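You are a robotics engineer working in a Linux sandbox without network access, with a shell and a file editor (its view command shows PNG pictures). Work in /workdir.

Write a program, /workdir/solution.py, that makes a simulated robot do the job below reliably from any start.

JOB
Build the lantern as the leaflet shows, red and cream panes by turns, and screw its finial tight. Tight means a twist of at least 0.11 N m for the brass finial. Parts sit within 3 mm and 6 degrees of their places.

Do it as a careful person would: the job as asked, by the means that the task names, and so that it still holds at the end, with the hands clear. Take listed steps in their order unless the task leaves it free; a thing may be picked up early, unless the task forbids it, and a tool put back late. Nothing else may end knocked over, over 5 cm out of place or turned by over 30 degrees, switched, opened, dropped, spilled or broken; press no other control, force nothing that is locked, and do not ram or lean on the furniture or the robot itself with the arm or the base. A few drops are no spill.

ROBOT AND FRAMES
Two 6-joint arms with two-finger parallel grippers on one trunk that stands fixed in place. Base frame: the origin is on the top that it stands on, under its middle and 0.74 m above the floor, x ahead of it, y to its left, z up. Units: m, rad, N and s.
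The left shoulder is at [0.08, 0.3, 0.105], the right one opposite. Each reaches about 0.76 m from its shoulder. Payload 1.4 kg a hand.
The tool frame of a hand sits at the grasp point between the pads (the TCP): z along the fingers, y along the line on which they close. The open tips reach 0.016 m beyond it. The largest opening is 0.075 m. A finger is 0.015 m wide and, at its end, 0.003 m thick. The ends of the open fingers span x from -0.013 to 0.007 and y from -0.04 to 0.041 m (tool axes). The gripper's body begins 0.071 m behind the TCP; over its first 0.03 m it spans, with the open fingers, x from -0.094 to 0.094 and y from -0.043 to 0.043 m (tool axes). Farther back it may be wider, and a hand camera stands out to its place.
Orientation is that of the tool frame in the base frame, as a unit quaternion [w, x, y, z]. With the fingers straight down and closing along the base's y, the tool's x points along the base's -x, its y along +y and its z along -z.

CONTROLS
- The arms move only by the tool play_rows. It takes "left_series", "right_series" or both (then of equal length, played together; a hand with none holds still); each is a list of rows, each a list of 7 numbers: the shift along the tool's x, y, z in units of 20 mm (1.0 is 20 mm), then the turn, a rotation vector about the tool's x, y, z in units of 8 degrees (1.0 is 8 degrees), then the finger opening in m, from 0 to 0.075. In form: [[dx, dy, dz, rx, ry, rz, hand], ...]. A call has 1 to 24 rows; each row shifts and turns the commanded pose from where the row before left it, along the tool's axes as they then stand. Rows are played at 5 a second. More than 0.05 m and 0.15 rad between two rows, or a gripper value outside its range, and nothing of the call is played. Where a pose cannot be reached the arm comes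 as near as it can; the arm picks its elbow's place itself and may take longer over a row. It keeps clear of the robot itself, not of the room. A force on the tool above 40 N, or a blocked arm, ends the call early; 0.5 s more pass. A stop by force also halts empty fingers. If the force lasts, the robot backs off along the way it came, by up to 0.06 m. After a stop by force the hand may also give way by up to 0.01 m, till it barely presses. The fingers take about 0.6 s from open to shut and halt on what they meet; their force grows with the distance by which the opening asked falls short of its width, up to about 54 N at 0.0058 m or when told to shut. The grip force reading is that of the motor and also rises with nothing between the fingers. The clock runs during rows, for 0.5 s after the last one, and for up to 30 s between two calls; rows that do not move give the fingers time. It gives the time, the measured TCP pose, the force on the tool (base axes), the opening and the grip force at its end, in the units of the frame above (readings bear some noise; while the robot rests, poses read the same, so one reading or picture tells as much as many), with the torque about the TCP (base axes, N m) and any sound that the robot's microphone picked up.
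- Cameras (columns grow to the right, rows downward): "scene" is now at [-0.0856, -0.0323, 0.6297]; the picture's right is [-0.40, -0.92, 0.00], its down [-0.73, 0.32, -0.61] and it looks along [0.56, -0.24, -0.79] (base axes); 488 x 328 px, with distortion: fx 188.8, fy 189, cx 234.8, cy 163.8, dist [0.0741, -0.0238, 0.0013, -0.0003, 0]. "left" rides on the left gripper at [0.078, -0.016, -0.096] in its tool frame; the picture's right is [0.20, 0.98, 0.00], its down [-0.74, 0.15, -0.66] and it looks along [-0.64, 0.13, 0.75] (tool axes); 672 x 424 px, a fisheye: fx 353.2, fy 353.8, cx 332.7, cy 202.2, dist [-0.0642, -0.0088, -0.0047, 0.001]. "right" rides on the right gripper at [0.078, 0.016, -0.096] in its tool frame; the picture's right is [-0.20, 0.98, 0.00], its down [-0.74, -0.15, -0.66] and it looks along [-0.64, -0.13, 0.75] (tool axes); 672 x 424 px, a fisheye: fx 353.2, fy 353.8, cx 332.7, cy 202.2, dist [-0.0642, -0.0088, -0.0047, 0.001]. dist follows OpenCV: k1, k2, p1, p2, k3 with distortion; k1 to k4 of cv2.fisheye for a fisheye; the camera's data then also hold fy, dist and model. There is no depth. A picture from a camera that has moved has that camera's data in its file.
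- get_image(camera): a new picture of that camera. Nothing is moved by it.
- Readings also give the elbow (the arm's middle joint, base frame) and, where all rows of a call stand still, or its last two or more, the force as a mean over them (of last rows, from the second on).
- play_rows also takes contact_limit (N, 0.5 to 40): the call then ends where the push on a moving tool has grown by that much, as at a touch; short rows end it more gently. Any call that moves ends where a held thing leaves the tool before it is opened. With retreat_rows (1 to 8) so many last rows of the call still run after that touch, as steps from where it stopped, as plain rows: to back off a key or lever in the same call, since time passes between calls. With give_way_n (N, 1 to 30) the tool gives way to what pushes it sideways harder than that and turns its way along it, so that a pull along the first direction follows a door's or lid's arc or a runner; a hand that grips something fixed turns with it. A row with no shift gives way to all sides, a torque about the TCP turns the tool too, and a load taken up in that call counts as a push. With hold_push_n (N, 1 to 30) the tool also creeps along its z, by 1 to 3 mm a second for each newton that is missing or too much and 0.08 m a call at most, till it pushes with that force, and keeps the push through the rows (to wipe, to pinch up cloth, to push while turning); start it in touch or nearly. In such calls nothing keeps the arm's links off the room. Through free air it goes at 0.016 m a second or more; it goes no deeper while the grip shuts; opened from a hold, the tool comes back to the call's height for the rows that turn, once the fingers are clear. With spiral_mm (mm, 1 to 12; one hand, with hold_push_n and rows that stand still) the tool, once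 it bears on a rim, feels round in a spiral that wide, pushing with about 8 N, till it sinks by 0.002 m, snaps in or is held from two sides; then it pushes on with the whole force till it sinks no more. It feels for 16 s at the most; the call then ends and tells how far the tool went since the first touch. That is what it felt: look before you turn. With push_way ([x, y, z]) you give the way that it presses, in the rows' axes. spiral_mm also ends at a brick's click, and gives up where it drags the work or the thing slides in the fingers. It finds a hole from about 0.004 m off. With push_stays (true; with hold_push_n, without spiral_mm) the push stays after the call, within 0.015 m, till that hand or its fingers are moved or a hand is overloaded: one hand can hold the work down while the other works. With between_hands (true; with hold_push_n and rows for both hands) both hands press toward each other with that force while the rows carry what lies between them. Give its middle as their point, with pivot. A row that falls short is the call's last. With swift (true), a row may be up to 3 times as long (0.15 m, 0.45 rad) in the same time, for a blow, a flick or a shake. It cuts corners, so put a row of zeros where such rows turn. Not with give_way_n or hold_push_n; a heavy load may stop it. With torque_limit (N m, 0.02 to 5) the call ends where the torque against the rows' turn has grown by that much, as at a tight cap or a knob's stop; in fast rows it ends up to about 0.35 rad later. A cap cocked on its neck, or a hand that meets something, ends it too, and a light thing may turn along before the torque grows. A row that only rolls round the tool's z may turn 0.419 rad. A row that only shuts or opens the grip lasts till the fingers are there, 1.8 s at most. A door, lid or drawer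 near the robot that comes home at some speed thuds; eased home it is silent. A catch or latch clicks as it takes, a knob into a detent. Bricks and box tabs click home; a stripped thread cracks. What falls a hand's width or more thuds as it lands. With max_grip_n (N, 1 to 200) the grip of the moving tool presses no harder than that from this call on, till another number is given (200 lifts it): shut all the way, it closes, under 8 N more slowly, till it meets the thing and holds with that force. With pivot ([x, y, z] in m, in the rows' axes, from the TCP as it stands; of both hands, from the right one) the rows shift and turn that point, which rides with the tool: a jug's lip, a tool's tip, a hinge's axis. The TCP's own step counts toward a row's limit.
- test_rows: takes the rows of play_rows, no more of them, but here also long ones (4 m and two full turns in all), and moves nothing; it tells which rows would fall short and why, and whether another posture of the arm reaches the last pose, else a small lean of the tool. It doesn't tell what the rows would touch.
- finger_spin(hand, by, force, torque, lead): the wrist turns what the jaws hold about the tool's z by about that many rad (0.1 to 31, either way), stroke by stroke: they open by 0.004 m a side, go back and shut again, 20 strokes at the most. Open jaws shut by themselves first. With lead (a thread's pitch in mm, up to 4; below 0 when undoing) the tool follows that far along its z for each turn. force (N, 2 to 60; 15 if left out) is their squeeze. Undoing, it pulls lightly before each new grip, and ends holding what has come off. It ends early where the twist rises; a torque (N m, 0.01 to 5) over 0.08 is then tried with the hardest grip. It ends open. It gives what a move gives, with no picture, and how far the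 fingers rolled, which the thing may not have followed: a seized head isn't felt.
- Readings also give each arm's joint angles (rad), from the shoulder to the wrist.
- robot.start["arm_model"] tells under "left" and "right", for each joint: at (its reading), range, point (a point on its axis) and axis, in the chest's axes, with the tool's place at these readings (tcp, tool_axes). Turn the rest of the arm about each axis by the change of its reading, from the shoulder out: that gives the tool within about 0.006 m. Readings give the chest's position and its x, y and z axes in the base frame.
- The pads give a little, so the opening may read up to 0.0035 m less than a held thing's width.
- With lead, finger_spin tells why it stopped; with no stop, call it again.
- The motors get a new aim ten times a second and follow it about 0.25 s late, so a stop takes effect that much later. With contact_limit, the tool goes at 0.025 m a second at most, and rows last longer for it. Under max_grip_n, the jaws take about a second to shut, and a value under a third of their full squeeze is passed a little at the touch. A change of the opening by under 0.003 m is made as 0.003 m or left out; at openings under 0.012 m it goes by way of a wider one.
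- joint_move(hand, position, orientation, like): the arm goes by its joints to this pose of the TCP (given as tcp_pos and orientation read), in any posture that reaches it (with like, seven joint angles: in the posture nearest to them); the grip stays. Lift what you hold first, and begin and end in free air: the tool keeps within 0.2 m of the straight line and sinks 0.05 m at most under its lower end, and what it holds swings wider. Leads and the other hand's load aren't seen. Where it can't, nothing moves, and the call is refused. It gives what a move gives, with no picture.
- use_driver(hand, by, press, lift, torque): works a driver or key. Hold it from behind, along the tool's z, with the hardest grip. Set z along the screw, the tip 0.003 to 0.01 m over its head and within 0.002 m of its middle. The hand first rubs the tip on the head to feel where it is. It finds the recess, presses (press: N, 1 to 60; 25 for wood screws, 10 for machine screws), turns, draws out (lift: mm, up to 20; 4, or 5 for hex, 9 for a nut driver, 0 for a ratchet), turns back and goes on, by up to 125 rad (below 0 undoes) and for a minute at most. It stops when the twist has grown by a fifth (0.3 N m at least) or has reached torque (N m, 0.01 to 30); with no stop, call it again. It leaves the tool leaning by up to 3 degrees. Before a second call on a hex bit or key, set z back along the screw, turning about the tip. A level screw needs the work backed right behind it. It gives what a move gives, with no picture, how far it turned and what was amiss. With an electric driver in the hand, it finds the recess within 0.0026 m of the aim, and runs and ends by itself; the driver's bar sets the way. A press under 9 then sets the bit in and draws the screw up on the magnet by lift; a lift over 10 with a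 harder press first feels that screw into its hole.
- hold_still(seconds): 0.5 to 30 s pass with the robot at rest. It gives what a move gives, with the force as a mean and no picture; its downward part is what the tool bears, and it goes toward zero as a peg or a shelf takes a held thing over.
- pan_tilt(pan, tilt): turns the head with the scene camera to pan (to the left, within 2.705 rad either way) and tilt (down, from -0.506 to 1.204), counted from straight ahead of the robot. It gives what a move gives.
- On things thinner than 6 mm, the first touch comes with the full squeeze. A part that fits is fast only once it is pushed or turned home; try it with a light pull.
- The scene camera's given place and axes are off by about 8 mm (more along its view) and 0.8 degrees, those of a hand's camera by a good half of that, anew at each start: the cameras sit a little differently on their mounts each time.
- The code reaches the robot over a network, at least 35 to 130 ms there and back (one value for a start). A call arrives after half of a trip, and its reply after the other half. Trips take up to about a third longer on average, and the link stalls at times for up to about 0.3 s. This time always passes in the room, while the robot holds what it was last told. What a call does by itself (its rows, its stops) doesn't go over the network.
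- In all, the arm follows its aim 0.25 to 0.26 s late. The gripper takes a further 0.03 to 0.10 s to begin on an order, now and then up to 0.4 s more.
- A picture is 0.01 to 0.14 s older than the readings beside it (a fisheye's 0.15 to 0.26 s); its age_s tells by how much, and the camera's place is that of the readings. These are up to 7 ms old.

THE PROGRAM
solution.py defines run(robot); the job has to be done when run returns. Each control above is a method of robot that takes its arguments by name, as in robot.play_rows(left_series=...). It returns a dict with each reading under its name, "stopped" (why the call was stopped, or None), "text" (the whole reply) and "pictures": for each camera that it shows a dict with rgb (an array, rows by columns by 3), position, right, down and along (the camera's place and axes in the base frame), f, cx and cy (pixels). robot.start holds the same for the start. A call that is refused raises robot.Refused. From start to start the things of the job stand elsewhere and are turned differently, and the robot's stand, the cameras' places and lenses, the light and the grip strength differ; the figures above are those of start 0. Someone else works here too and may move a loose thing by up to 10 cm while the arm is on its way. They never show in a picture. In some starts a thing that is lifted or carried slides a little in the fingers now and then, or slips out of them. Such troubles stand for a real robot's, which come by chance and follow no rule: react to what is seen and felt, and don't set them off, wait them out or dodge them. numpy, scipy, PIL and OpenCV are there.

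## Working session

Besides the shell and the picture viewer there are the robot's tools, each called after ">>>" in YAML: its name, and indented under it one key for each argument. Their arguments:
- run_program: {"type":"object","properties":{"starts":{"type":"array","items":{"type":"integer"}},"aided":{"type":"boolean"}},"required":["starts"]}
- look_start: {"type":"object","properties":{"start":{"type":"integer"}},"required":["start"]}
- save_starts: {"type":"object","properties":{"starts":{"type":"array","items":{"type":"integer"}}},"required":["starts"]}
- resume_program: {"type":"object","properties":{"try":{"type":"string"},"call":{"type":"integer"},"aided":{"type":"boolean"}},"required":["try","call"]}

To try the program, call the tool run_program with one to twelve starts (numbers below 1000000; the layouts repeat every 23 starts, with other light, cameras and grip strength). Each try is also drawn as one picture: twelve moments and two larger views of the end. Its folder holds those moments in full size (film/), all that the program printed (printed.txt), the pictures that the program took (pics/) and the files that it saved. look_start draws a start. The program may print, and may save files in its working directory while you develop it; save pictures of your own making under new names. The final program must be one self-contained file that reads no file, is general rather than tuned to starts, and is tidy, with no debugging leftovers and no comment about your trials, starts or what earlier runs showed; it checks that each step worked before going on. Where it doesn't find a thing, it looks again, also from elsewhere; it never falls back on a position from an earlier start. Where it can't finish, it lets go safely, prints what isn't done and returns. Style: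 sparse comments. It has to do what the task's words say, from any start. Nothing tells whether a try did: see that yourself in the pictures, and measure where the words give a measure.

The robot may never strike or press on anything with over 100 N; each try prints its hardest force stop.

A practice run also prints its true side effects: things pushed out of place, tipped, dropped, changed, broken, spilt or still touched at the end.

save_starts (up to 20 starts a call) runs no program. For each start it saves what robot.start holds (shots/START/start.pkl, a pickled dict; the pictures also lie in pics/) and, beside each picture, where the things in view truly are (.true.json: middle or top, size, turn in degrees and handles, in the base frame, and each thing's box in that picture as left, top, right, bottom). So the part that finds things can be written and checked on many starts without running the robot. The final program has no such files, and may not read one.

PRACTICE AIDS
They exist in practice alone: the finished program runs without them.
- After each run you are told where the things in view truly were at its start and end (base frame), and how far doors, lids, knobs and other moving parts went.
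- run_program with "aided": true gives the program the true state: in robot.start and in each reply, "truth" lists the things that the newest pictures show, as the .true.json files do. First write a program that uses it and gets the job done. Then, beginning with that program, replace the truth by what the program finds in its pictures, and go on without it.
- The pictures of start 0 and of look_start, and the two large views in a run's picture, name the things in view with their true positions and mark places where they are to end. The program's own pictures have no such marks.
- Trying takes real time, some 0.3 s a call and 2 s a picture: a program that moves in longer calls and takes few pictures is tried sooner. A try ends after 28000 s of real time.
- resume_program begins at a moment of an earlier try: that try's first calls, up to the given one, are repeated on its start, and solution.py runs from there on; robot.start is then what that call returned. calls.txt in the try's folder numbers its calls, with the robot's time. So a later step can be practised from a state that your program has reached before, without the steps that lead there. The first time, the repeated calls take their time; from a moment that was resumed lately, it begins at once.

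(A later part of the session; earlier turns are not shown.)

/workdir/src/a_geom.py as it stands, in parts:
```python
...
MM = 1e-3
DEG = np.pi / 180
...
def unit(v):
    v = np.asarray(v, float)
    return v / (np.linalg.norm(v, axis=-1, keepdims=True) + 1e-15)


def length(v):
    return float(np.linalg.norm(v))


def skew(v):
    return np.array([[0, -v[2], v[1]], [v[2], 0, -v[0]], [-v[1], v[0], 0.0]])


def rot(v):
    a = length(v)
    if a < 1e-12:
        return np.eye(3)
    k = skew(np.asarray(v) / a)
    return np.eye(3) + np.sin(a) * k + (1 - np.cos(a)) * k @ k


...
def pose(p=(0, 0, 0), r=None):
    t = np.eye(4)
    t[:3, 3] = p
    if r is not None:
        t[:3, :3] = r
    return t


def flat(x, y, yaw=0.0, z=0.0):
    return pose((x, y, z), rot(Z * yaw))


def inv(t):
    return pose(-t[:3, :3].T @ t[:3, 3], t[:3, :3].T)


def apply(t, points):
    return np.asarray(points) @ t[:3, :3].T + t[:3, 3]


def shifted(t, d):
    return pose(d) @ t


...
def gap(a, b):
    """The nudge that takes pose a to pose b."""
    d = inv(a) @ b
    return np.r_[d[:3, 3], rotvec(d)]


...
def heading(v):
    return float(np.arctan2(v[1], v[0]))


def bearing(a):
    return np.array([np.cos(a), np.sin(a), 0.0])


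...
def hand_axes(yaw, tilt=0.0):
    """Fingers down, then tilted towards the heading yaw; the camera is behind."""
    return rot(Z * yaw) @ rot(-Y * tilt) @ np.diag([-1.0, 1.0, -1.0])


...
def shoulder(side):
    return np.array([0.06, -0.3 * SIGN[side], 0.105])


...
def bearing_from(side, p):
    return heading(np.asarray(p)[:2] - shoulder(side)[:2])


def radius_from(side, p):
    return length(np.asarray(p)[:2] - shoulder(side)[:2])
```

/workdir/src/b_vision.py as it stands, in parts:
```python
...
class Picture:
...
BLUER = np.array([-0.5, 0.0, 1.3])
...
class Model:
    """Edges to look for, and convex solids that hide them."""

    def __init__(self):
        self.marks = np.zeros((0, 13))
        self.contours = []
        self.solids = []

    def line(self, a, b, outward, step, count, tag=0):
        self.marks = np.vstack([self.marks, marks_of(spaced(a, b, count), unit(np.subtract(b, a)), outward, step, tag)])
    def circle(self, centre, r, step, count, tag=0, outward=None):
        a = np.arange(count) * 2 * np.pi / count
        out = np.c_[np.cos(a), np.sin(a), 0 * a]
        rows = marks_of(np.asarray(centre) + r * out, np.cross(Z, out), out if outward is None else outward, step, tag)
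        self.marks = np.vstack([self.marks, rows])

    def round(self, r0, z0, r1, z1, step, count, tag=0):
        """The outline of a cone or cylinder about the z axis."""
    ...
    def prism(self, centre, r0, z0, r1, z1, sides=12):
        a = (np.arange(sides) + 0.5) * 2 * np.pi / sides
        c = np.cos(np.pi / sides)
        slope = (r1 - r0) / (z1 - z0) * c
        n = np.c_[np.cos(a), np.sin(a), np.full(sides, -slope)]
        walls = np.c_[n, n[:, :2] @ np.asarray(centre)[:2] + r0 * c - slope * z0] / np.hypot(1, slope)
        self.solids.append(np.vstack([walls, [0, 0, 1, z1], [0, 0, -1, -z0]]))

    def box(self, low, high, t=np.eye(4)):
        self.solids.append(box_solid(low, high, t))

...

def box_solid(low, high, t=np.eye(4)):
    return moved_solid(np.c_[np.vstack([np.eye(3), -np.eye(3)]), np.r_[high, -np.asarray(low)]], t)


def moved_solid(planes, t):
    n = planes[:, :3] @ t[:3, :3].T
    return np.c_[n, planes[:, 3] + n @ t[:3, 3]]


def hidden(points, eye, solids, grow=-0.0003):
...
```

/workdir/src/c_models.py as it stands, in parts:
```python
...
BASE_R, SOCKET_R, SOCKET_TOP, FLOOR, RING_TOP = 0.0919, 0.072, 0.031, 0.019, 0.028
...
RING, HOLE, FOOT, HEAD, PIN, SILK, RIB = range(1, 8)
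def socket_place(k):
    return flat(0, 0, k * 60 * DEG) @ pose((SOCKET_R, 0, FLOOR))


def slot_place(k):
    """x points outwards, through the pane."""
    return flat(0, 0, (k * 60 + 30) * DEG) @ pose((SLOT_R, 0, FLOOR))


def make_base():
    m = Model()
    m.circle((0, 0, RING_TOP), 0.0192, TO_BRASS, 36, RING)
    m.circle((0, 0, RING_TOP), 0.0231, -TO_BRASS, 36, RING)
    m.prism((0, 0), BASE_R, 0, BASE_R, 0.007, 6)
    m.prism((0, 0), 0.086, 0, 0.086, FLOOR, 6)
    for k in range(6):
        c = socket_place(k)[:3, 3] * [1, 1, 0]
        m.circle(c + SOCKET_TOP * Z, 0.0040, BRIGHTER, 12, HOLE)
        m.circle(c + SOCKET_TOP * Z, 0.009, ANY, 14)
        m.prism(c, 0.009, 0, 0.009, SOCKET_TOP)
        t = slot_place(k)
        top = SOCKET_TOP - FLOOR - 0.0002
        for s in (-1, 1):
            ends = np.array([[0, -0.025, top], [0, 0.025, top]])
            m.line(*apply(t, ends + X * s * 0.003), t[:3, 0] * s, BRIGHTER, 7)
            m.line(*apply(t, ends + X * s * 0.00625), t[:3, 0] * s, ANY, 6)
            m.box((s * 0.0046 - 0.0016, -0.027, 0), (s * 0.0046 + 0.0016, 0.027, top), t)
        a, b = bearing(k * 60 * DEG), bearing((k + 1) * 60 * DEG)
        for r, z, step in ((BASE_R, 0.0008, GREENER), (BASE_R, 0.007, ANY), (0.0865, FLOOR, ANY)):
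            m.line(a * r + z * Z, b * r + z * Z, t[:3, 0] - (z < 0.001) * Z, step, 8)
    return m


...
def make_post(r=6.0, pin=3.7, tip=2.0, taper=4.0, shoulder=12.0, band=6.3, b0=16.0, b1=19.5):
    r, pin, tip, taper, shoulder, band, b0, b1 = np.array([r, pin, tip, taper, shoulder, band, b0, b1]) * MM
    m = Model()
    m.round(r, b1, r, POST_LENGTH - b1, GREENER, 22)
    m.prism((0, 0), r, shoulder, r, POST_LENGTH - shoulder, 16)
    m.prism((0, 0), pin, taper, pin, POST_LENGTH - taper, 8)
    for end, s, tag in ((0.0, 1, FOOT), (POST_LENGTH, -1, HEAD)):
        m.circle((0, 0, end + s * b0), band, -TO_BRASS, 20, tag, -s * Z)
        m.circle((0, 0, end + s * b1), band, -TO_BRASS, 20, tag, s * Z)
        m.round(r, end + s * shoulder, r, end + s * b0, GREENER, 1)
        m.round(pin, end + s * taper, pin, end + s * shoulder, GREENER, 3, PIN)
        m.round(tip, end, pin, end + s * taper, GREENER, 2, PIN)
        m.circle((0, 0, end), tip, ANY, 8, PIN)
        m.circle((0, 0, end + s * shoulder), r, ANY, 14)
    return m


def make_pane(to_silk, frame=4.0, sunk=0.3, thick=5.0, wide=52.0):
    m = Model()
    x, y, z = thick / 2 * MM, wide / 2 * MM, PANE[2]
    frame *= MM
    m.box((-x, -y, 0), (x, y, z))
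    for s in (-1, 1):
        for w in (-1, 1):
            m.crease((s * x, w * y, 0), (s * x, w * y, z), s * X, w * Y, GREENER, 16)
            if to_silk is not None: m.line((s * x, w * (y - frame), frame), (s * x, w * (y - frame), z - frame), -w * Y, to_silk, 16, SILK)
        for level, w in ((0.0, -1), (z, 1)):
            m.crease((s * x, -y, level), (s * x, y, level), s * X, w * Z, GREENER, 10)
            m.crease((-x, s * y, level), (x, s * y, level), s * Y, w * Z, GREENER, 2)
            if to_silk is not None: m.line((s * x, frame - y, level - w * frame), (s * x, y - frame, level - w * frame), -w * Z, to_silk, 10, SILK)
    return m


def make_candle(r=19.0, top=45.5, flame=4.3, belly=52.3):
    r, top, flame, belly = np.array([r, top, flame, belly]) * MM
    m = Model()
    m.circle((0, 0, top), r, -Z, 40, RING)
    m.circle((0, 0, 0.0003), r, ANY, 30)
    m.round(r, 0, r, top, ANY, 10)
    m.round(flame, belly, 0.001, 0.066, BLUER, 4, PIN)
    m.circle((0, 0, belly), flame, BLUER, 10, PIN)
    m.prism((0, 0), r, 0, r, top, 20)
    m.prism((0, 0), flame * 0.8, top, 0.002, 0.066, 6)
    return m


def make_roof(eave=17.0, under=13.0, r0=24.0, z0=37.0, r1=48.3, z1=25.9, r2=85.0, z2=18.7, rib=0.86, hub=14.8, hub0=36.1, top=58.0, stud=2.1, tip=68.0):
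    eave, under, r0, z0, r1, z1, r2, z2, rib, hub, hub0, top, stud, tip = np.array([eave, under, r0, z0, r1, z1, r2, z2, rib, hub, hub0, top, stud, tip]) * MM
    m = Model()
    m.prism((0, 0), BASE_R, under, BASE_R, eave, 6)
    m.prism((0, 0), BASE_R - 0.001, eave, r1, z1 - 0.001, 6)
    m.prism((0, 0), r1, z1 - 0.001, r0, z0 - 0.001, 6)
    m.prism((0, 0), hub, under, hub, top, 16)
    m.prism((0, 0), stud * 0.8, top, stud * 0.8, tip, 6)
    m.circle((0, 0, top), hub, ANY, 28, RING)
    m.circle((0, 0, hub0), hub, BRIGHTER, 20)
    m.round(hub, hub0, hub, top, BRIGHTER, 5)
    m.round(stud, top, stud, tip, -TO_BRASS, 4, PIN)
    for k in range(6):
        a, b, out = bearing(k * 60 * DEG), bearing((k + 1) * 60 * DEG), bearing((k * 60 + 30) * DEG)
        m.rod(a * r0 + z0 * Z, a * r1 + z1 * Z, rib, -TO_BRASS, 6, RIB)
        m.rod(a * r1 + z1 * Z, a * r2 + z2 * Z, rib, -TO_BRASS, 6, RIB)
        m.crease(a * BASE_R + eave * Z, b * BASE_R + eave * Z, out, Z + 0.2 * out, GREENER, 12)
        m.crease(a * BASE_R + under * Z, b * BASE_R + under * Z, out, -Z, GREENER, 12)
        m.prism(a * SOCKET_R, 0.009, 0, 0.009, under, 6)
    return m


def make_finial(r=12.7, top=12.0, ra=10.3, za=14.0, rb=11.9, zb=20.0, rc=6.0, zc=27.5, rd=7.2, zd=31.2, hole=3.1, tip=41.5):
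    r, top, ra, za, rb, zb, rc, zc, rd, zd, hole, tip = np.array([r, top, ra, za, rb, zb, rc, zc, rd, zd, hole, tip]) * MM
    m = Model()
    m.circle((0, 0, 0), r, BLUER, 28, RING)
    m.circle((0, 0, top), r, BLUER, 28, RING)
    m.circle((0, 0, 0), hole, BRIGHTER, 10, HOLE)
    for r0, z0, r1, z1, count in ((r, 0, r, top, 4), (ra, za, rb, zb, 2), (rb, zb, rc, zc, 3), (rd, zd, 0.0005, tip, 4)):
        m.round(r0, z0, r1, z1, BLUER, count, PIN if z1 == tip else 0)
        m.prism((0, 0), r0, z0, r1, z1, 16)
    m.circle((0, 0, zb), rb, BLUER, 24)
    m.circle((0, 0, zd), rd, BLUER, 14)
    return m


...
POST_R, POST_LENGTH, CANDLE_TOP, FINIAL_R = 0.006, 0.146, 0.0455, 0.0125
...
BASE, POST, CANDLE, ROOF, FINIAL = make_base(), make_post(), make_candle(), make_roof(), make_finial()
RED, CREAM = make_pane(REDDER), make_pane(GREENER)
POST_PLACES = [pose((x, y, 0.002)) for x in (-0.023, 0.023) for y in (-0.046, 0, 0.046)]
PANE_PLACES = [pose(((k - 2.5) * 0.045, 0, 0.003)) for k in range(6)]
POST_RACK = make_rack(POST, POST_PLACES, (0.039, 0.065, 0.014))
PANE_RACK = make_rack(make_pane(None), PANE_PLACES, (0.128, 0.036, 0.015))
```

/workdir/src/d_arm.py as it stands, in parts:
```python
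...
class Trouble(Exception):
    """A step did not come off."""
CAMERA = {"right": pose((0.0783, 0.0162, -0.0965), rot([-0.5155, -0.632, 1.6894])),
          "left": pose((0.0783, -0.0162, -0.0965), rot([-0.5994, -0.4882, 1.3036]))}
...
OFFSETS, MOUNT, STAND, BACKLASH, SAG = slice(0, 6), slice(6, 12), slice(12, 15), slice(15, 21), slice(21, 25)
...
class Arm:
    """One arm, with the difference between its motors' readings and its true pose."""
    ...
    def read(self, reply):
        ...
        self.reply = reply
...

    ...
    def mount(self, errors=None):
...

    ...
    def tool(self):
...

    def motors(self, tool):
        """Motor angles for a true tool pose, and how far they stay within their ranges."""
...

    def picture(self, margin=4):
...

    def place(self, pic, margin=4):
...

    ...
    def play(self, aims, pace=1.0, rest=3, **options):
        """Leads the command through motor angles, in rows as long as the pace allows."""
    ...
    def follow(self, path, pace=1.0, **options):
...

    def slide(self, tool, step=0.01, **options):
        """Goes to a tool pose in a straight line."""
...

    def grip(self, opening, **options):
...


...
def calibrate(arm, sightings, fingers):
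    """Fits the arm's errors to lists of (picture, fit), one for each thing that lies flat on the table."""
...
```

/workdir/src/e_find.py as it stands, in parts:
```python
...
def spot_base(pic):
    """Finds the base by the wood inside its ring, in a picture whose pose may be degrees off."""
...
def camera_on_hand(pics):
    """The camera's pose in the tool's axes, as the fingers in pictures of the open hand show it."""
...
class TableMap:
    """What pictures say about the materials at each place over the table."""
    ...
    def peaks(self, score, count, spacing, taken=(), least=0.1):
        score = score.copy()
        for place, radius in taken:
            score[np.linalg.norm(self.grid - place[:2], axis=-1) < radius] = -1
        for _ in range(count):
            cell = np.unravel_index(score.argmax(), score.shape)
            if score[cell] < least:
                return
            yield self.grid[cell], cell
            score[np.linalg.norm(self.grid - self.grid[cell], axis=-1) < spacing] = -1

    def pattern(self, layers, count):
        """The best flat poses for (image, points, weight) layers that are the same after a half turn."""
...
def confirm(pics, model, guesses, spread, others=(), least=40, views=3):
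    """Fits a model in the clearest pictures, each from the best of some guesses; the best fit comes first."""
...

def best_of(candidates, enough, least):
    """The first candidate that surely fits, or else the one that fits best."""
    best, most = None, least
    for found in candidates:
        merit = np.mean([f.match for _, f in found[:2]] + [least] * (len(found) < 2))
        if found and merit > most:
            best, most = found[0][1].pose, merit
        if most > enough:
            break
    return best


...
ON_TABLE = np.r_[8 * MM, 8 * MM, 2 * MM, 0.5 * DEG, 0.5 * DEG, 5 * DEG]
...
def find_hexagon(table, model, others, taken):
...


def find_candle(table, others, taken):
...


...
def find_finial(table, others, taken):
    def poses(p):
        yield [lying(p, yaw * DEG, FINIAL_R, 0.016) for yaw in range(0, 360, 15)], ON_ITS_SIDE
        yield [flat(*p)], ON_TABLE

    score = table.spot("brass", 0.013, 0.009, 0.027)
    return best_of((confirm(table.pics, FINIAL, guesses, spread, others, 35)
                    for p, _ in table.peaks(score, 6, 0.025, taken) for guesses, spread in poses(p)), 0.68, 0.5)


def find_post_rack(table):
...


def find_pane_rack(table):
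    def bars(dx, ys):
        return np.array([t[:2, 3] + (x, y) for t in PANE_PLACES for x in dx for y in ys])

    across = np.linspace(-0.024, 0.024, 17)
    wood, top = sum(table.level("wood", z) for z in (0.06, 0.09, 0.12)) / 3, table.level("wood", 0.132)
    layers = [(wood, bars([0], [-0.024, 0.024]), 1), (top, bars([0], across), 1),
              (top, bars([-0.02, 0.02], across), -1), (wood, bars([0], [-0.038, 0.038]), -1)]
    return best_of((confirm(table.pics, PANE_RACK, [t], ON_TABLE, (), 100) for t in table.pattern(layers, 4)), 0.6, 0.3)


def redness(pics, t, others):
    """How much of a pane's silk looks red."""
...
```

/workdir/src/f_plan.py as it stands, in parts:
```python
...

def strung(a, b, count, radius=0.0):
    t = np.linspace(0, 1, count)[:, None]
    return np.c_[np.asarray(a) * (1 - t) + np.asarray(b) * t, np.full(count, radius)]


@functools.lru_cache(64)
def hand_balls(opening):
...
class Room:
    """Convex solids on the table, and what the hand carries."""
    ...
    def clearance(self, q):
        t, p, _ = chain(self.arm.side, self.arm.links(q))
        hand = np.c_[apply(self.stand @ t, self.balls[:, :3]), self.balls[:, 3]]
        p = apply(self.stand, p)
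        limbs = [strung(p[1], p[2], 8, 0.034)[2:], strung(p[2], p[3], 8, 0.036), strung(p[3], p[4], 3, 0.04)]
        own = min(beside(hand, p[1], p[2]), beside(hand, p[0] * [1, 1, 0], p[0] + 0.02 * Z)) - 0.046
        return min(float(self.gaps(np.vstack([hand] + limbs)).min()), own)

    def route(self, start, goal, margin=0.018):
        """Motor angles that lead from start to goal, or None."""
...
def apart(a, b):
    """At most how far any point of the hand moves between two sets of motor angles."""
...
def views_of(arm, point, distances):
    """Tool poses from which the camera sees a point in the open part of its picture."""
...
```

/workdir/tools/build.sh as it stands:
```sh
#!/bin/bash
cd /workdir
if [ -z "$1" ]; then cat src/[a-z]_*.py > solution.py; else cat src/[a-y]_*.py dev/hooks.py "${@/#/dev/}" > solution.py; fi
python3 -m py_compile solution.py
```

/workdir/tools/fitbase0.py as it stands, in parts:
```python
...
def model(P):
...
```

View /workdir/view/b.png

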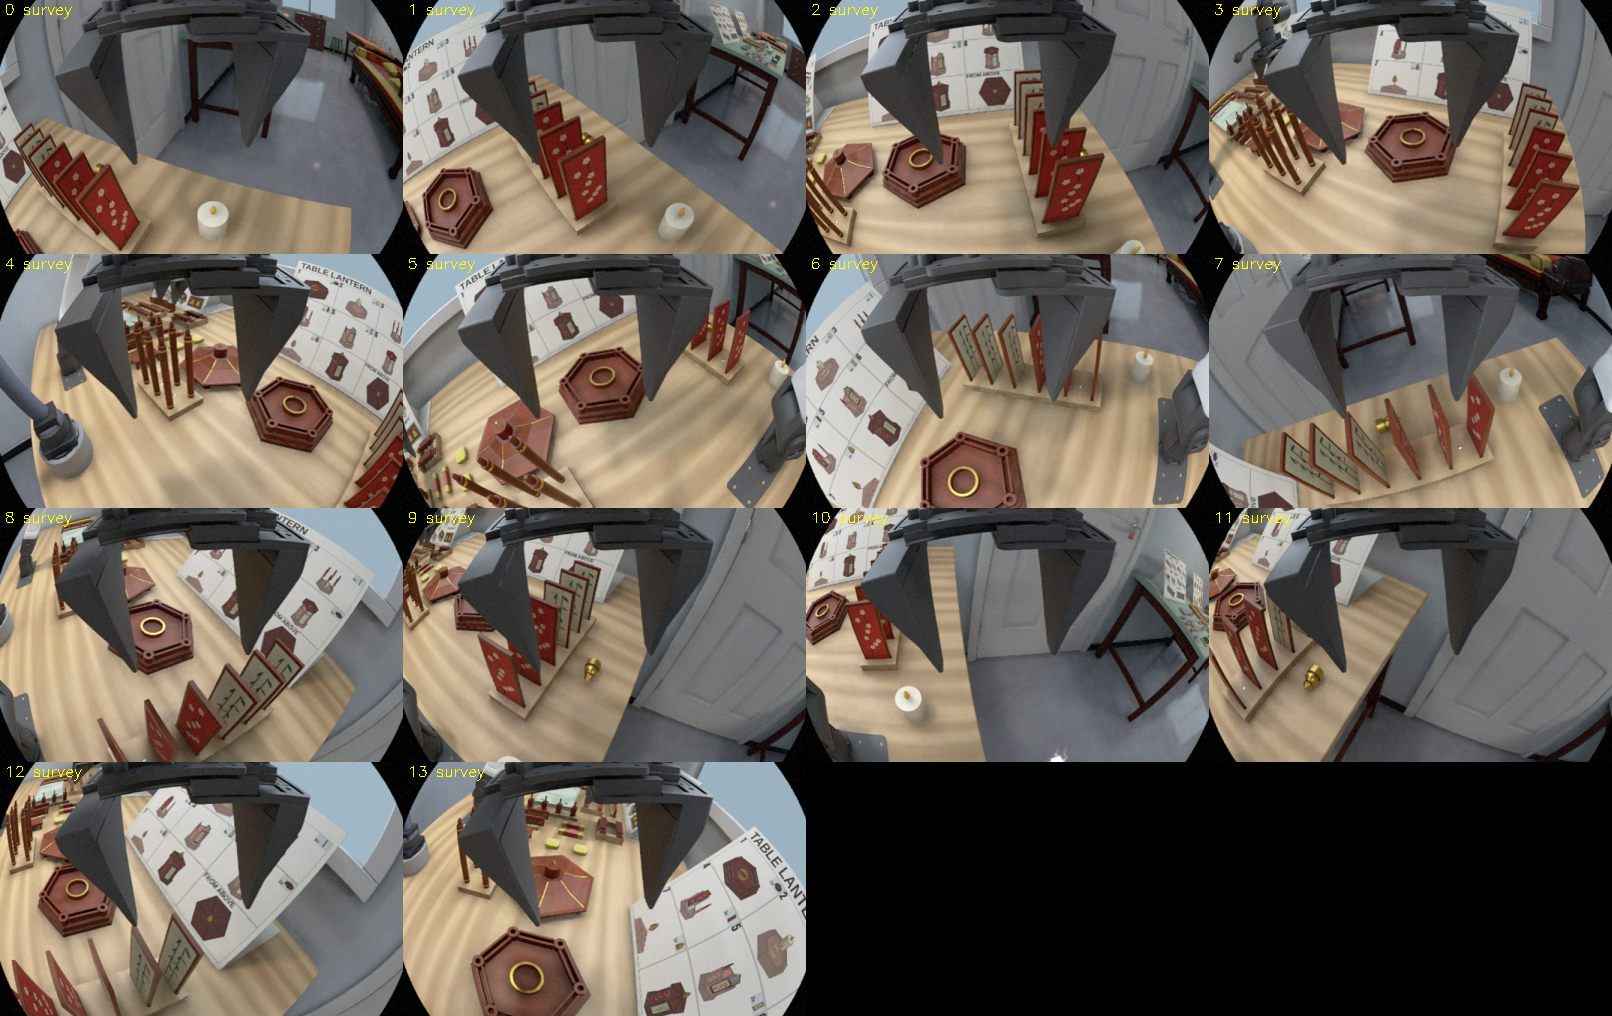

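```bash
cd /workdir; python3 - <<'EOF'
s=open('src/e_find.py').read()
s=s.replace('''        score = score.copy()
''','''        score = np.where(np.linalg.norm(self.grid - shoulder("right")[:2], axis=-1) < 0.55, score, -1)
''')
s=s.replace("table.peaks(score, 6, 0.025, taken)","table.peaks(score, 10, 0.025, taken)")
s=s.replace('''    return best_of((confirm(table.pics, PANE_RACK, [t], ON_TABLE, (), 100) for t in table.pattern(layers, 4)), 0.6, 0.3)''',
'''    guesses = [t @ pose(X * dx) for t in table.pattern(layers, 1) for dx in (0, -0.045, 0.045)]
    return best_of((confirm(table.pics, PANE_RACK, [t], ON_TABLE, (), 100, 5) for t in guesses), 1.0, 0.3, 5)''')
s=s.replace("def best_of(candidates, enough, least):","def best_of(candidates, enough, least, views=2):").replace("for _, f in found[:2]] + [least] * (len(found) < 2))","for _, f in found[:views]] + [least] * (len(found) < views))")
open('src/e_find.py','w').write(s)
EOF
cat > src/g_work.py <<'EOF'


# ---------------------------------------------------------------- the workplace

class Part:
    def __init__(self, name, model, t):
        self.name, self.model, self.pose = name, model, t
        self.seat = None

    def solids(self):
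        return [moved_solid(s, self.pose) for s in self.model.solids]


def level(t):
    return flat(t[0, 3], t[1, 3], heading(t[:3, 0]))


def reaching(side, radius, around, z, yaw=0, tilt=0, out=0):
    """A tool pose by its radius and bearing from the shoulder; angles in degrees."""
    p = shoulder(side) * [1, 1, 0] + bearing(around * DEG) * radius + z * Z
    return pose(p, rot(bearing((around - 90) * DEG) * out * DEG) @ hand_axes((around + yaw) * DEG, tilt * DEG))


SURVEY = ([(0.15, a, 0.195, 0, 14) for a in (-50, -15, 20, 55)]
          + [(0.25, a, 0.205, -80, 0, 15) for a in (55, 20, -15)] + [(0.25, a, 0.205, 80, 0, 15) for a in (-15, -50, -85)]
          + [(0.36, a, 0.205, 80, 0, 20) for a in (-50, -20, 15)])
ROUGH = np.r_[[6 * MM] * 3, [1.2 * DEG] * 3]
WIDE = (8, 6, 5, 4, 3, 2, 2, 1.5)


class Workplace:
    """Knows where everything is, and moves the right hand among it."""

    def __init__(self, robot):
        self.robot, self.arm = robot, Arm(robot, "right")
        self.parts, self.fixed = [], []
        self.base = self.held = self.in_hand = None

    def solids(self, *without):
        return self.fixed + [s for p in self.parts if p not in without and p is not self.held for s in p.solids()]

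    def covers(self, pic, *without):
        """The solids that may hide something in a picture."""
        carried = self.held is not None and self.held not in without
        return self.solids(*without) + ([moved_solid(s, pic.tool @ self.in_hand) for s in self.held.model.solids]
                                        if carried else [])

    def room(self, *without, opening=None):
        load = None if self.held is None else moved_balls(self.held.model.balls, self.in_hand)
        return Room(self.arm, self.solids(*without), load, opening)

    def travel(self, tool):
        goal, spare = self.arm.motors(tool)
        room = self.room()
        path = spare > -0.005 and (room.route(self.arm.q, goal) or room.route(self.arm.q, goal, 0.009))
        if not path:
            raise Trouble("no free way for the hand")
        if not self.arm.follow([q for q in path for _ in range(2)][:-1]):
            raise Trouble("the hand was stopped on its way")

    def viewpoints(self, point, count, distances=(0.16, 0.2), without=()):
        """Free tool poses that show a point from different sides."""
        room, others, options, chosen = self.room(), self.solids(*without), [], []
        for t in views_of(self.arm, point, distances):
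            q, spare = self.arm.motors(t)
            eye = (t @ self.arm.mount())[:3, 3]
            if spare > 0.03 and room.clearance(q) > 0.02 and not hidden(point[None], eye, others, 0.004)[0]:
                options.append((t, q, unit(eye - point)))
        while options and len(chosen) < count:
            best = max(options, key=lambda o: min([length(o[2] - c[2]) for c in chosen] + [9])
                       - 0.1 * apart(o[1], self.arm.q))
            chosen.append(best)
            options = [o for o in options if length(o[2] - best[2]) > 0.15]
        return [t for t, _, _ in sorted(chosen, key=lambda c: c[1][5])]

    def pictures_of(self, point, count, distances=(0.16, 0.2), without=()):
        pics = []
        for t in self.viewpoints(point, count, distances, without):
            self.travel(t)
            pics.append(self.arm.picture())
        return pics

    def rise(self):
        """Takes both hands up from where they start, and the left one aside."""
        for arm in (Arm(self.robot, "left"), self.arm):
            p = arm.tool[:3, 3]
            around = bearing_from(arm.side, p) / DEG
            arm.slide(reaching(arm.side, radius_from(arm.side, p) - 0.02, around, 0.165, 0, 8), rest=0)
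            aside = 40 if arm.side == "left" else around
            arm.follow([arm.motors(reaching(arm.side, 0.24, aside, 0.225, 0, 19))[0]], rest=0)

    def sightings(self, pics, part, others=()):
        fits = [(p, fit(p, part.model, part.pose, ROUGH, WIDE, others)) for p in pics]
        return [(p, f) for p, f in fits if f.seen > 120 and f.match > 0.6]

    def survey(self):
        arm, pics = self.arm, []
        for view in SURVEY:
            arm.follow([arm.motors(reaching("right", *view))[0]])
            pics.append(arm.picture(18))
        fingers = camera_on_hand(pics[:6])
        if fingers:
            arm.errors[MOUNT] = gap(CAMERA["right"], fingers[0])

        def adjust(parts, sightings):
            for part, t in zip(parts, calibrate(arm, sightings, fingers)):
                part.pose = t
            for p in pics:
                arm.place(p)

        for pic in pics:
            arm.place(pic, 8)
        seen = [(p, f) for p in pics for f in [spot_base(p)] if f]
        self.base = Part("base", BASE, None)
        adjust([self.base], [seen])
        adjust([self.base], [self.sightings(pics, self.base)])
        self.parts = [self.base]
        table = TableMap(pics)
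        self.list_racks(table)
        self.roof = Part("roof", ROOF, find_hexagon(table, ROOF, self.solids(), [(self.base.pose[:3, 3], 0.14)]))
        self.candle = Part("candle", CANDLE, find_candle(table, self.solids(), []))
        self.finial = Part("finial", FINIAL, find_finial(table, self.solids(), [(self.base.pose[:3, 3], 0.09)]))
        self.parts += [self.roof, self.candle, self.finial]
        pics += self.pictures_of(apply(self.base.pose, 0.025 * Z), 5, (0.19,), [self.base])
        for _ in range(2):
            adjust([self.base, self.roof], [self.sightings(pics, p, self.solids(p)) for p in (self.base, self.roof)])
        self.fixed, self.parts = [], [self.base, self.roof, self.candle, self.finial]
        self.list_racks(TableMap(pics))
        self.pics = pics

    def list_racks(self, table):
        posts, panes = level(find_post_rack(table)), level(find_pane_rack(table))
        self.posts = [Part("post", POST, posts @ t) for t in POST_PLACES]
        self.panes = [Part("pane", RED, panes @ t) for t in PANE_PLACES]
        self.parts += self.posts + self.panes
        reds = [redness(table.pics, p.pose, self.solids(p)) for p in self.panes]
        for k in np.argsort(reds)[:3]:
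            self.panes[k].model = CREAM
        far = max(p.pose[0, 3] for p in self.panes)
        self.fixed = [moved_solid(POST_RACK.solids[-1], posts), moved_solid(PANE_RACK.solids[-1], panes),
                      box_solid((0, -1, -0.1), (0.3, 1, 0.5), pose((far + 0.062, 0, 0), rot(Y * 15 * DEG))),
                      box_solid((0.12, posts[1, 3] + 0.1, 0), (1, 1, 0.07)),
                      box_solid((-0.075, -0.045, 0), (0.015, 0.045, 0.7)), box_solid((0, 0.21, 0), (0.4, 1, 0.6))]
EOF
python3 - <<'EOF'
s=open('/workdir/src/f_plan.py').read()
i=s.index('def strung'); j=s.index('@functools')
st=s[i:j]
s=s[:i]+s[j:]
s=s.replace("hand = np.c_[apply(self.stand @ t, self.balls[:, :3]), self.balls[:, 3]]","hand = moved_balls(self.balls, self.stand @ t)")
open('/workdir/src/f_plan.py','w').write(s)
s=open('/workdir/src/b_vision.py').read()
s=s.replace('def box_solid',st+'''def moved_balls(balls, t):
    return np.c_[apply(t, balls[:, :3]), balls[:, 3]]


def box_solid''').replace('''"""Edges to look for, and convex solids that hide them."""''','''"""Edges to look for, convex solids that hide them, and balls (x, y, z, radius) for its bulk."""''').replace("        self.solids = []\n","        self.solids = []\n        self.balls = np.zeros((0, 4))\n")
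open('/workdir/src/b_vision.py','w').write(s)
s=open('/workdir/src/c_models.py').read()
s=s.replace('''    m.round(r, b1, r, POST_LENGTH - b1''','''    m.balls = np.vstack([strung(0.018 * Z, 0.128 * Z, 14, 0.0065), strung(0.004 * Z, 0.142 * Z, 24, 0.004)])
    m.round(r, b1, r, POST_LENGTH - b1''')
s=s.replace('''    m.box((-x, -y, 0), (x, y, z))
''','''    m.box((-x, -y, 0), (x, y, z))
    m.balls = np.vstack([strung((0, w, x), (0, w, z - x), 13, x) for w in np.linspace(x - y, y - x, 6)])
''')
s=s.replace('''    m.circle((0, 0, top), r, -Z, 40, RING)''','''    m.balls = np.vstack([strung((*p, 0.002), (*p, top - 0.002), 4, 0.002) for p in corners(r - 0.002, 12)] + [[0, 0, 0.06, 0.006]])
    m.circle((0, 0, top), r, -Z, 40, RING)''')
s=s.replace('''    m.prism((0, 0), BASE_R, under, BASE_R, eave, 6)
''','''    m.balls = np.vstack([hexagon_balls(BASE_R - 0.002, 0.015, 0.003), hexagon_balls(SOCKET_R + 0.002, 0.007, 0.007),
                         hexagon_balls(0.05, 0.02, 0.007), hexagon_balls(0.025, 0.025, 0.012)])
    m.prism((0, 0), BASE_R, under, BASE_R, eave, 6)
''')
s=s.replace('''    m.circle((0, 0, 0), r, BLUER, 28, RING)''','''    m.balls = np.array([(*p, 0.002, 0.002) for p in corners(r - 0.002, 10)] + [(0, 0, 0.02, 0.012), (0, 0, 0.035, 0.006)])
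    m.circle((0, 0, 0), r, BLUER, 28, RING)''')
s=s.replace('''def make_base():
    m = Model()
''','''def corners(r, count):
    return np.array([r * bearing(2 * np.pi * k / count)[:2] for k in range(count)])


def hexagon_balls(r, z, radius):
    c = np.c_[corners(r, 6), np.full(6, z)]
    return np.vstack([strung(c[k - 1], c[k], 2 + int(r / 0.012), radius)[1:] for k in range(6)])


def make_base():
    m = Model()
    m.balls = np.vstack([hexagon_balls(BASE_R - 0.003, 0.004, 0.004), hexagon_balls(0.079, 0.022, 0.007)])
''')
open('/workdir/src/c_models.py','w').write(s)
EOF
cat > src/h_hand.py <<'EOF'


# ---------------------------------------------------------------- picking and placing

def spin(a):
    return flat(0, 0, a * DEG)


def hold(height, tilt, back=0.0, yaw=0.0):
    """A tool pose in a part's axes; angles in degrees."""
    return spin(yaw) @ pose((-back, 0, height), hand_axes(0, tilt * DEG))


def strain(room, tools):
    """How near tool poses come to the arm's limits and to other things; infinite where they fail."""
    solved = [room.arm.motors(t) for t in tools]
    spare = min(s for _, s in solved)
    if spare < 0.012:
        return np.inf
    clear = min(room.clearance(q) for q, _ in solved)
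    if clear < 0.0015:
        return np.inf
    return max(0.0, 0.05 / spare - 0.5) + max(0.0, 0.008 / clear - 0.7) + 0.1 * abs(solved[0][0][5])


def easiest(options, strain_of):
    """Of (cost, option) pairs, the least sum of cost and strain, and its option."""
    best = (np.inf, None)
    for cost, option in sorted(options, key=lambda o: o[0]):
        if cost >= best[0]:
            break
        best = min(best, (cost + strain_of(option), option), key=lambda b: b[0])
    return best
EOF
cat > dev/hooks.py <<'EOF'


# ================================================================ development only
import pickle, time
np.set_printoptions(precision=4, suppress=True, linewidth=190)
LOG = []
REC = []
NAME = ['']
VERB = [True]
def tr(items, name): return [t for t in items if name in t['name']]
def dump():
    pickle.dump(LOG, open('log.pkl', 'wb')); pickle.dump(REC, open('rec.pkl', 'wb'))
def _picture(self, margin=4):
    r = self.robot.get_image(camera=self.side); d = dict(r['pictures'][self.side])
    d.update(name=NAME[0], cam=self.side, truth=r.get('truth'), q=self.q, slack=self.slack, g=self.width, errors=self.errors.copy(), time=self.reply['time_s'], rec=len(REC), fits=[])
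    LOG.append(d); self.truth = r.get('truth')
    pic = Picture(d); pic.q, pic.slack, pic.width = self.q, self.slack, self.width; pic.index = len(LOG) - 1
    self.place(pic, margin); return pic
Arm.picture = _picture
def scene(robot):
    r = robot.get_image(camera='scene'); d = dict(r['pictures']['scene']); d.update(name=NAME[0], cam='scene', truth=r.get('truth'), fits=[]); LOG.append(d); return r.get('truth')
_fit = fit
def fit(pics, model, guess, spread, *a, **k):
    f = _fit(pics, model, guess, spread, *a, **k)
    if NAME[0] != 'survey' and hasattr(pics, 'index') and not isinstance(pics, (list, tuple)):
        name = next((n for n, v in globals().items() if v is model), '?')
        LOG[pics.index]['fits'].append(dict(model=name, guess=guess, spread=spread, pose=f.pose, match=f.match, seen=f.seen, marks=f.marks[:, :3].astype(np.float32), hits=f.hits))
    return f
_read = Arm.read
def _logread(self, reply):
    _read(self, reply)
    extra = [l for l in reply['text'].split('\n') if l and not l.startswith(('time_s', 'left_', 'right_', 'chest', 'head pan', 'right joints allow', 'left joints allow'))]
    REC.append(dict(name=NAME[0], side=self.side, t=reply['time_s'], q=self.q, aim=getattr(self, 'aim', None), f=self.force, T=self.torque, g=self.width, gf=reply[self.side + '_grip_force'], tool=self.tool, extra=extra))
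    if VERB[0] and len(REC) > 2 and (extra or reply.get('stopped')): print('   [%s %.1f]' % (NAME[0], reply['time_s']), reply.get('stopped'), *extra)
Arm.read = _logread
def mm(v): return np.round(np.asarray(v) / MM, 1)
def six(d): return np.round(np.asarray(d) / np.r_[[MM] * 3, [DEG] * 3], 1)
def show(a, tag=''):
    t = a.tool
    print(tag, 't', a.reply['time_s'], 'p', mm(t[:3, 3]), 'aim-q', None if a.aim is None else np.round((a.aim - a.q) / DEG, 1), 'F', a.force, 'T', a.torque, 'g', a.width, a.reply[a.side + '_grip_force'])
def run(robot):
    try: probe(robot)
    finally: dump()
EOF
cat > dev/e7.py <<'EOF'
def take(w,part,holds,spins,opening,spread,target,tspins,force,above=0.016,lift=0.025):
    a=w.arm; NAME[0]='take '+part.name
    def plan():
        room=w.room(opening=opening); room2=w.room(part,opening=opening)
        def way(t): return [shifted(t,Z*0.036-0*t[:3,2]),shifted(t,Z*.018),t]
        def st(o):
            g,s=o; t=part.pose@spin(s)@g
            return strain(room2,way(t))
        def pl(g): return min(strain(room2,[shifted(target@spin(s)@g,Z*above),target@spin(s)@g]) for s in tspins)
        opts=[(c+pl(g),g) for c,g in holds]
        c,(g,s)=easiest([(c,(g,s)) for c,g in opts for s in spins],st)
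        print('plan',round(c,2),'tilt',round(np.arccos(-g[2,2])/DEG),'spin',s); return spin(s)@g
    g=plan(); a.opening=opening
    w.travel(shifted(part.pose@g,Z*.036))
    for k in range(2):
        pic=a.picture(); f=fit(pic,part.model,part.pose,spread,WIDE,w.covers(pic,part)); print('look',pic.index,six(gap(part.pose,f.pose)),round(f.match,2),f.seen); part.pose=f.pose
        if k==0: a.slide(shifted(part.pose@g,Z*.022))
    a.slide(part.pose@g,step=.004,pace=.2); print('at',six(gap(a.tool,part.pose@g))); show(a)
    a.grip(0,max_grip_n=force,rest=6); show(a,'shut')
    w.held,w.in_hand=part,inv(a.tool)@part.pose
    a.slide(shifted(a.tool,Z*lift),step=.004,pace=.15); show(a,'lifted')
    inhand(w)
def inhand(w,pic=None):
    pic=pic or w.arm.picture(); part=w.held; t=pic.tool@w.in_hand
    c=inv(w.in_hand)[:3,3]; J=np.eye(6); J[:3,3:]=skew(c)
    cov=J@np.diag(np.r_[[2*MM]*3,[2*DEG]*3]**2)@J.T
    f=fit(pic,part.model,t,cov,WIDE,w.solids()); new=inv(pic.tool)@f.pose
    print('in hand',pic.index,six(gap(w.in_hand,new)),round(f.match,2),f.seen,'sd',six(np.sqrt(np.diag(np.linalg.inv(f.info+np.linalg.inv(cov)))))); w.in_hand=new
def seebase(w,pic):
    f=fit(pic,BASE,level(w.base.pose),np.r_[3*MM,3*MM,1.5*MM,.4*DEG,.4*DEG,1*DEG],WIDE,w.covers(pic,w.base)); print('base',pic.index,six(gap(w.base.pose,f.pose)),round(f.match,2),f.seen); w.base.pose=f.pose
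def rel(w,seat,tag):
    d=gap(w.base.pose@seat,w.arm.tool@w.in_hand); print(tag,six(d),'F',w.arm.force,'T',w.arm.torque,w.arm.width); return d
def put(w,seat,tspins,above,spiral,push=8,free=.03):
    a=w.arm; part=w.held; NAME[0]='put '+part.name
    room=Room(a,w.solids())
    s=min(tspins,key=lambda s:strain(room,[shifted(w.base.pose@seat@spin(s)@inv(w.in_hand),Z*h) for h in (above+.006,0)]))
    seat=seat@spin(s); goal=lambda h:shifted(w.base.pose@seat@inv(w.in_hand),Z*h)
    w.travel(goal(above+.008))
    for h in (above+.003,above+.002):
        pic=a.picture(); inhand(w,pic); seebase(w,pic); rel(w,seat,'hover')
        a.slide(goal(h),pace=.2)
    rel(w,seat,'hover')
    pic=a.picture(); inhand(w,pic); seebase(w,pic); rel(w,seat,'hover')
    way=(a.tool[:3,:3].T@-Z).tolist()
    if spiral: a.play([],rest=10,hold_push_n=push,spiral_mm=spiral,push_way=way); a.aim=None
    else: a.slide(goal(-.002),step=.002,pace=.05)
    rel(w,seat,'pushed')
    pic=a.picture(); inhand(w,pic); seebase(w,pic); rel(w,seat,'seen')
    a.grip(free,rest=5); part.pose=w.base.pose@seat; w.held=None; show(a,'open')
    a.slide(shifted(a.tool,Z*.04),pace=.3); a.picture()
    print([ (t['name'],t['centre'],t.get('tilt')) for t in a.truth if t['name'].split()[-1] in (part.name,'base') and length(np.array(t['centre'][:2])-w.base.pose[:2,3])<.11])
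def probe(robot):
    w=Workplace(robot); a=w.arm; NAME[0]='survey'; t0=time.time(); w.rise(); w.survey(); print('survey',time.time()-t0,six(a.errors[:6]*MM/DEG),a.errors[STAND]/[MM,DEG,DEG])
    seat=pose(Z*FLOOR); R=range(0,360,15)
    take(w,w.candle,[(abs(t-8)/20,hold(.04,t)) for t in (0,8,16,24)],R,.06,ON_TABLE,w.base.pose@seat,R,20,lift=.04)
    put(w,seat,R,.009,4,free=.055)
    far=sorted(range(6),key=lambda k:-radius_from('right',(w.base.pose@socket_place(k))[:3,3]))
    posts=sorted(w.posts,key=lambda p:p.pose[1,3]+.3*p.pose[0,3])
    for k,p,sp in zip(far,posts,(0,4)):
        seat=socket_place(k)
        take(w,p,[(abs(t-10)/10,hold(.132,t)) for t in (6,10,14,18,22,26)],R,.032,np.r_[3*MM,3*MM,1.5*MM,1.5*DEG,1.5*DEG,.1*DEG],w.base.pose@seat,R,25)
        put(w,seat,R,.012,sp)
    near=sorted(range(6),key=lambda k:radius_from('right',(w.base.pose@slot_place(k))[:3,3]))
    for k,p,sp in zip(near,w.panes,(0,4)):
        seat=slot_place(k)
        take(w,p,[(abs(t-10)/10,hold(.122,t,.004,90)) for t in (6,10,14,18,22,26)],(0,180),.026,np.r_[3*MM,3*MM,1.5*MM,1*DEG,2*DEG,1.5*DEG],w.base.pose@seat,(0,180),25,lift=.02)
        put(w,seat,(0,180),.012,sp,free=.02)
EOF
tools/build.sh e7.py; cd tools; python3 t19.py 10.0 10.15 10.17
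```

```text
10.0 t 3.7 11.7 7 off [-12.  -4.] stand [-0.3 -0.  -0.4] posts [2. 3.] panes [-1.  2.] roof [2. 1.] candle [-1.  2.] finial None [0.73, 0.66, 0.72, 0.0, 0.0, 0.0]
10.15 t 4.8 12.6 8 off [12. -6.] stand [-0.   0.5 -0.1] posts [2. 1.] panes [-1. -3.] roof [2. 1.] candle [-0.  0.] finial None [0.61, 0.61, 0.67, 0.0, 0.0, 0.0]
10.17 t 3.3 6.3 4 off [-1.  3.] stand [-0.5  0.  -0.8] posts [2. 3.] panes [-1. -1.] roof [ 3. -2.] candle [-1.  2.] finial [-2.  2.] [0.73, 0.69, 0.71, 0.0, 0.0, 0.0]
```

>>> run_program:
  starts: [0]
  aided: true

```text
start 0: the program ran to its end; ended at 303 s after 144 calls; force stops 0; side effects: none; picture: runs/012_start0/film.png
truly, at the start (base frame, m): lantern base middle [0.372, -0.174, 0.016], turned 179.0 degrees; electric candle middle [0.133, -0.448, 0.033], turned -54.0 degrees; lantern post middle [0.207, 0.069, 0.075], turned -90.0 degrees; red silk pane middle [0.227, -0.382, 0.069], turned -90.0 degrees; lantern post middle [0.207, 0.023, 0.075], turned -90.0 degrees; cream silk pane middle [0.362, -0.382, 0.069], turned -90.0 degrees; lantern post middle [0.207, -0.023, 0.075], turned -90.0 degrees; red silk pane middle [0.272, -0.382, 0.069], turned -90.0 degrees; lantern post middle [0.253, 0.069, 0.075], turned -90.0 degrees; cream silk pane middle [0.407, -0.382, 0.069], turned -90.0 degrees; lantern post middle [0.253, 0.023, 0.075], turned -90.0 degrees; red silk pane middle [0.317, -0.382, 0.069], turned -90.0 degrees; lantern post middle [0.253, -0.023, 0.075], turned -90.0 degrees; cream silk pane middle [0.452, -0.382, 0.069], turned -90.0 degrees; lantern roof middle [0.37, 0.024, 0.034], turned -95.0 degrees; brass finial middle [0.34, -0.464, 0.012], turned -85.0 degrees
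truly, at the end (base frame, m): lantern base middle [0.372, -0.174, 0.016], turned 179.0 degrees; electric candle middle [0.372, -0.174, 0.051], turned 65.0 degrees; lantern post middle [0.207, 0.069, 0.075], turned -90.0 degrees; red silk pane middle [0.318, -0.204, 0.084], turned -61.0 degrees; lantern post middle [0.207, 0.023, 0.075], turned -90.0 degrees; cream silk pane middle [0.362, -0.382, 0.069], turned -90.0 degrees; lantern post middle [0.444, -0.176, 0.092], turned -151.0 degrees; red silk pane middle [0.32, -0.142, 0.084], turned 59.0 degrees; lantern post middle [0.253, 0.069, 0.075], turned -90.0 degrees; cream silk pane middle [0.407, -0.382, 0.069], turned -90.0 degrees; lantern post middle [0.253, 0.023, 0.075], turned -90.0 degrees; red silk pane middle [0.317, -0.382, 0.069], turned -90.0 degrees; lantern post middle [0.409, -0.113, 0.092], turned -138.0 degrees; cream silk pane middle [0.452, -0.382, 0.069], turned -90.0 degrees; lantern roof middle [0.37, 0.024, 0.034], turned -95.0 degrees; brass finial middle [0.34, -0.464, 0.012], turned -85.0 degrees
0.2] F [ 0.9 -0.5 12.2] T [-0.09  0.21  0.05] 0.0044
in hand 48 [-0.8  0.5 -0.1  0.3  0.3 -0.1] 0.65 57 sd [0.1 3.1 2.  1.4 0.1 0.2]
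base 48 [ 0.3 -0.2 -1.4  0.   0.  -0. ] 0.93 192
seen [-1.1  0.5 12.5 -0.1 -1.3  0.2] F [ 0.9 -0.5 12.2] T [-0.09  0.21  0.05] 0.0044
open t 250.5 p [ 297.5 -201.   145.5] aim-q [-0.3  0.8  0.5 -0.8 -0.6  0.9] F [-0.1  0.5  0. ] T [-0.03  0.03  0.02] g 0.0203 0.1
[('lantern base', [0.372, -0.174, 0.016], 0), ('red silk pane', [0.318, -0.204, 0.084], 1)]
plan 0.16 tilt 10 spin 180
look 50 [ 0.4 -0.8  0.6  0.1 -0.1 -0. ] 0.62 80
look 51 [-0.5  0.6  0.3 -0.2  0.1 -0.2] 0.65 80
at [-1.2  1.2 -0.1 -0.2  0.  -0.1]
 t 260.6 p [ 258.7 -377.6  125.6] aim-q [-0.  -0.7  0.8 -1.   0.5  0.5] F [ 1.7 -2.2  0.2] T [0.01 0.06 0.03] g 0.0265 0.1
shut t 263.6 p [ 258.7 -377.5  124.8] aim-q [-0.  -0.4  0.4 -0.6  0.5  0.4] F [ 1.2 -0.7  1.5] T [-0.02  0.01  0.05] g 0.0044 28.3
lifted t 266.3 p [ 256.5 -376.7  142. ] aim-q [-0.2  0.9 -1.7  0.9 -0.   0. ] F [-1.7  1.2 -2.7] T [-0.04 -0.01 -0.05] g 0.0044 28.0
in hand 52 [-0.1 -1.2  0.3 -0.6 -0.2 -0.1] 0.64 66 sd [0.1 0.9 1.9 0.9 0.1 0.2]
in hand 53 [-0.2  2.4 -0.4  1.2  0.  -0.4] 0.59 66 sd [0.1 0.9 1.9 0.9 0.1 0.2]
base 53 [-1.4 -0.8  1.2 -0.2  0.1 -0.1] 0.84 176
hover [ 0.5  2.2 14.3  1.2 -0.1 -0. ] F [-1.1 -0.7 -2.4] T [-0.01  0.05  0.02] 0.0044
in hand 54 [-0.2  0.2 -0.2  0.2  0.1  0. ] 0.67 55 sd [0.2 2.1 2.  1.2 0.2 0.3]
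base 54 [ 0.8  0.6  0.4  0.1 -0.1  0. ] 0.86 160
hover [ 0.1  1.4 10.6  0.7  0.3  0.2] F [1.8 2.6 1.8] T [-0.05  0.   -0.07] 0.0044
hover [ 1.1  0.9 11.5  0.4 -0.   0.1] F [ 0.7  0.8 -1.4] T [ 0.02 -0.06 -0.03] 0.0044
in hand 55 [ 0.   0.1 -0.2  0.3 -0.1 -0.1] 0.64 55 sd [0.2 2.2 2.  1.2 0.2 0.3]
base 55 [ 0.3  0.5 -0.   0.  -0.   0. ] 0.84 159
hover [ 0.6  1.2 11.4  0.8 -0.1  0. ] F [ 0.7  0.8 -1.4] T [ 0.02 -0.06 -0.03] 0.0044
   [put pane 297.6] None the right tool went since the first touch: [0.002, -0.0006, -0.0013]
pushed [-2.6 -8.1 -2.1 -4.4  0.4 -0.6] F [ 0.7  1.4 12.5] T [-0.08  0.18 -0.04] 0.0044
in hand 56 [ 0.7  3.3 -0.3  1.5 -0.2  0.7] 0.8 44 sd [0.2 2.3 1.9 1.2 0.2 0.3]
base 56 [-1.2 -1.3 -1.1 -0.1  0.3  0. ] 0.87 116
seen [-0.6 -6.1 -1.4 -3.2  0.1  0.1] F [ 0.7  1.4 12.5] T [-0.08  0.18 -0.04] 0.0044
open t 300.4 p [ 303.5 -148.8  138.2] aim-q [ 0.   0.1  0.1  0.   0.2 -0.1] F [-0.2 -0.1 -0.1] T [0.   0.02 0.  ] g 0.0203 0.0
[('lantern base', [0.372, -0.174, 0.016], 0), ('red silk pane', [0.318, -0.204, 0.084], 0), ('red silk pane', [0.32, -0.142, 0.084], 1)]
```

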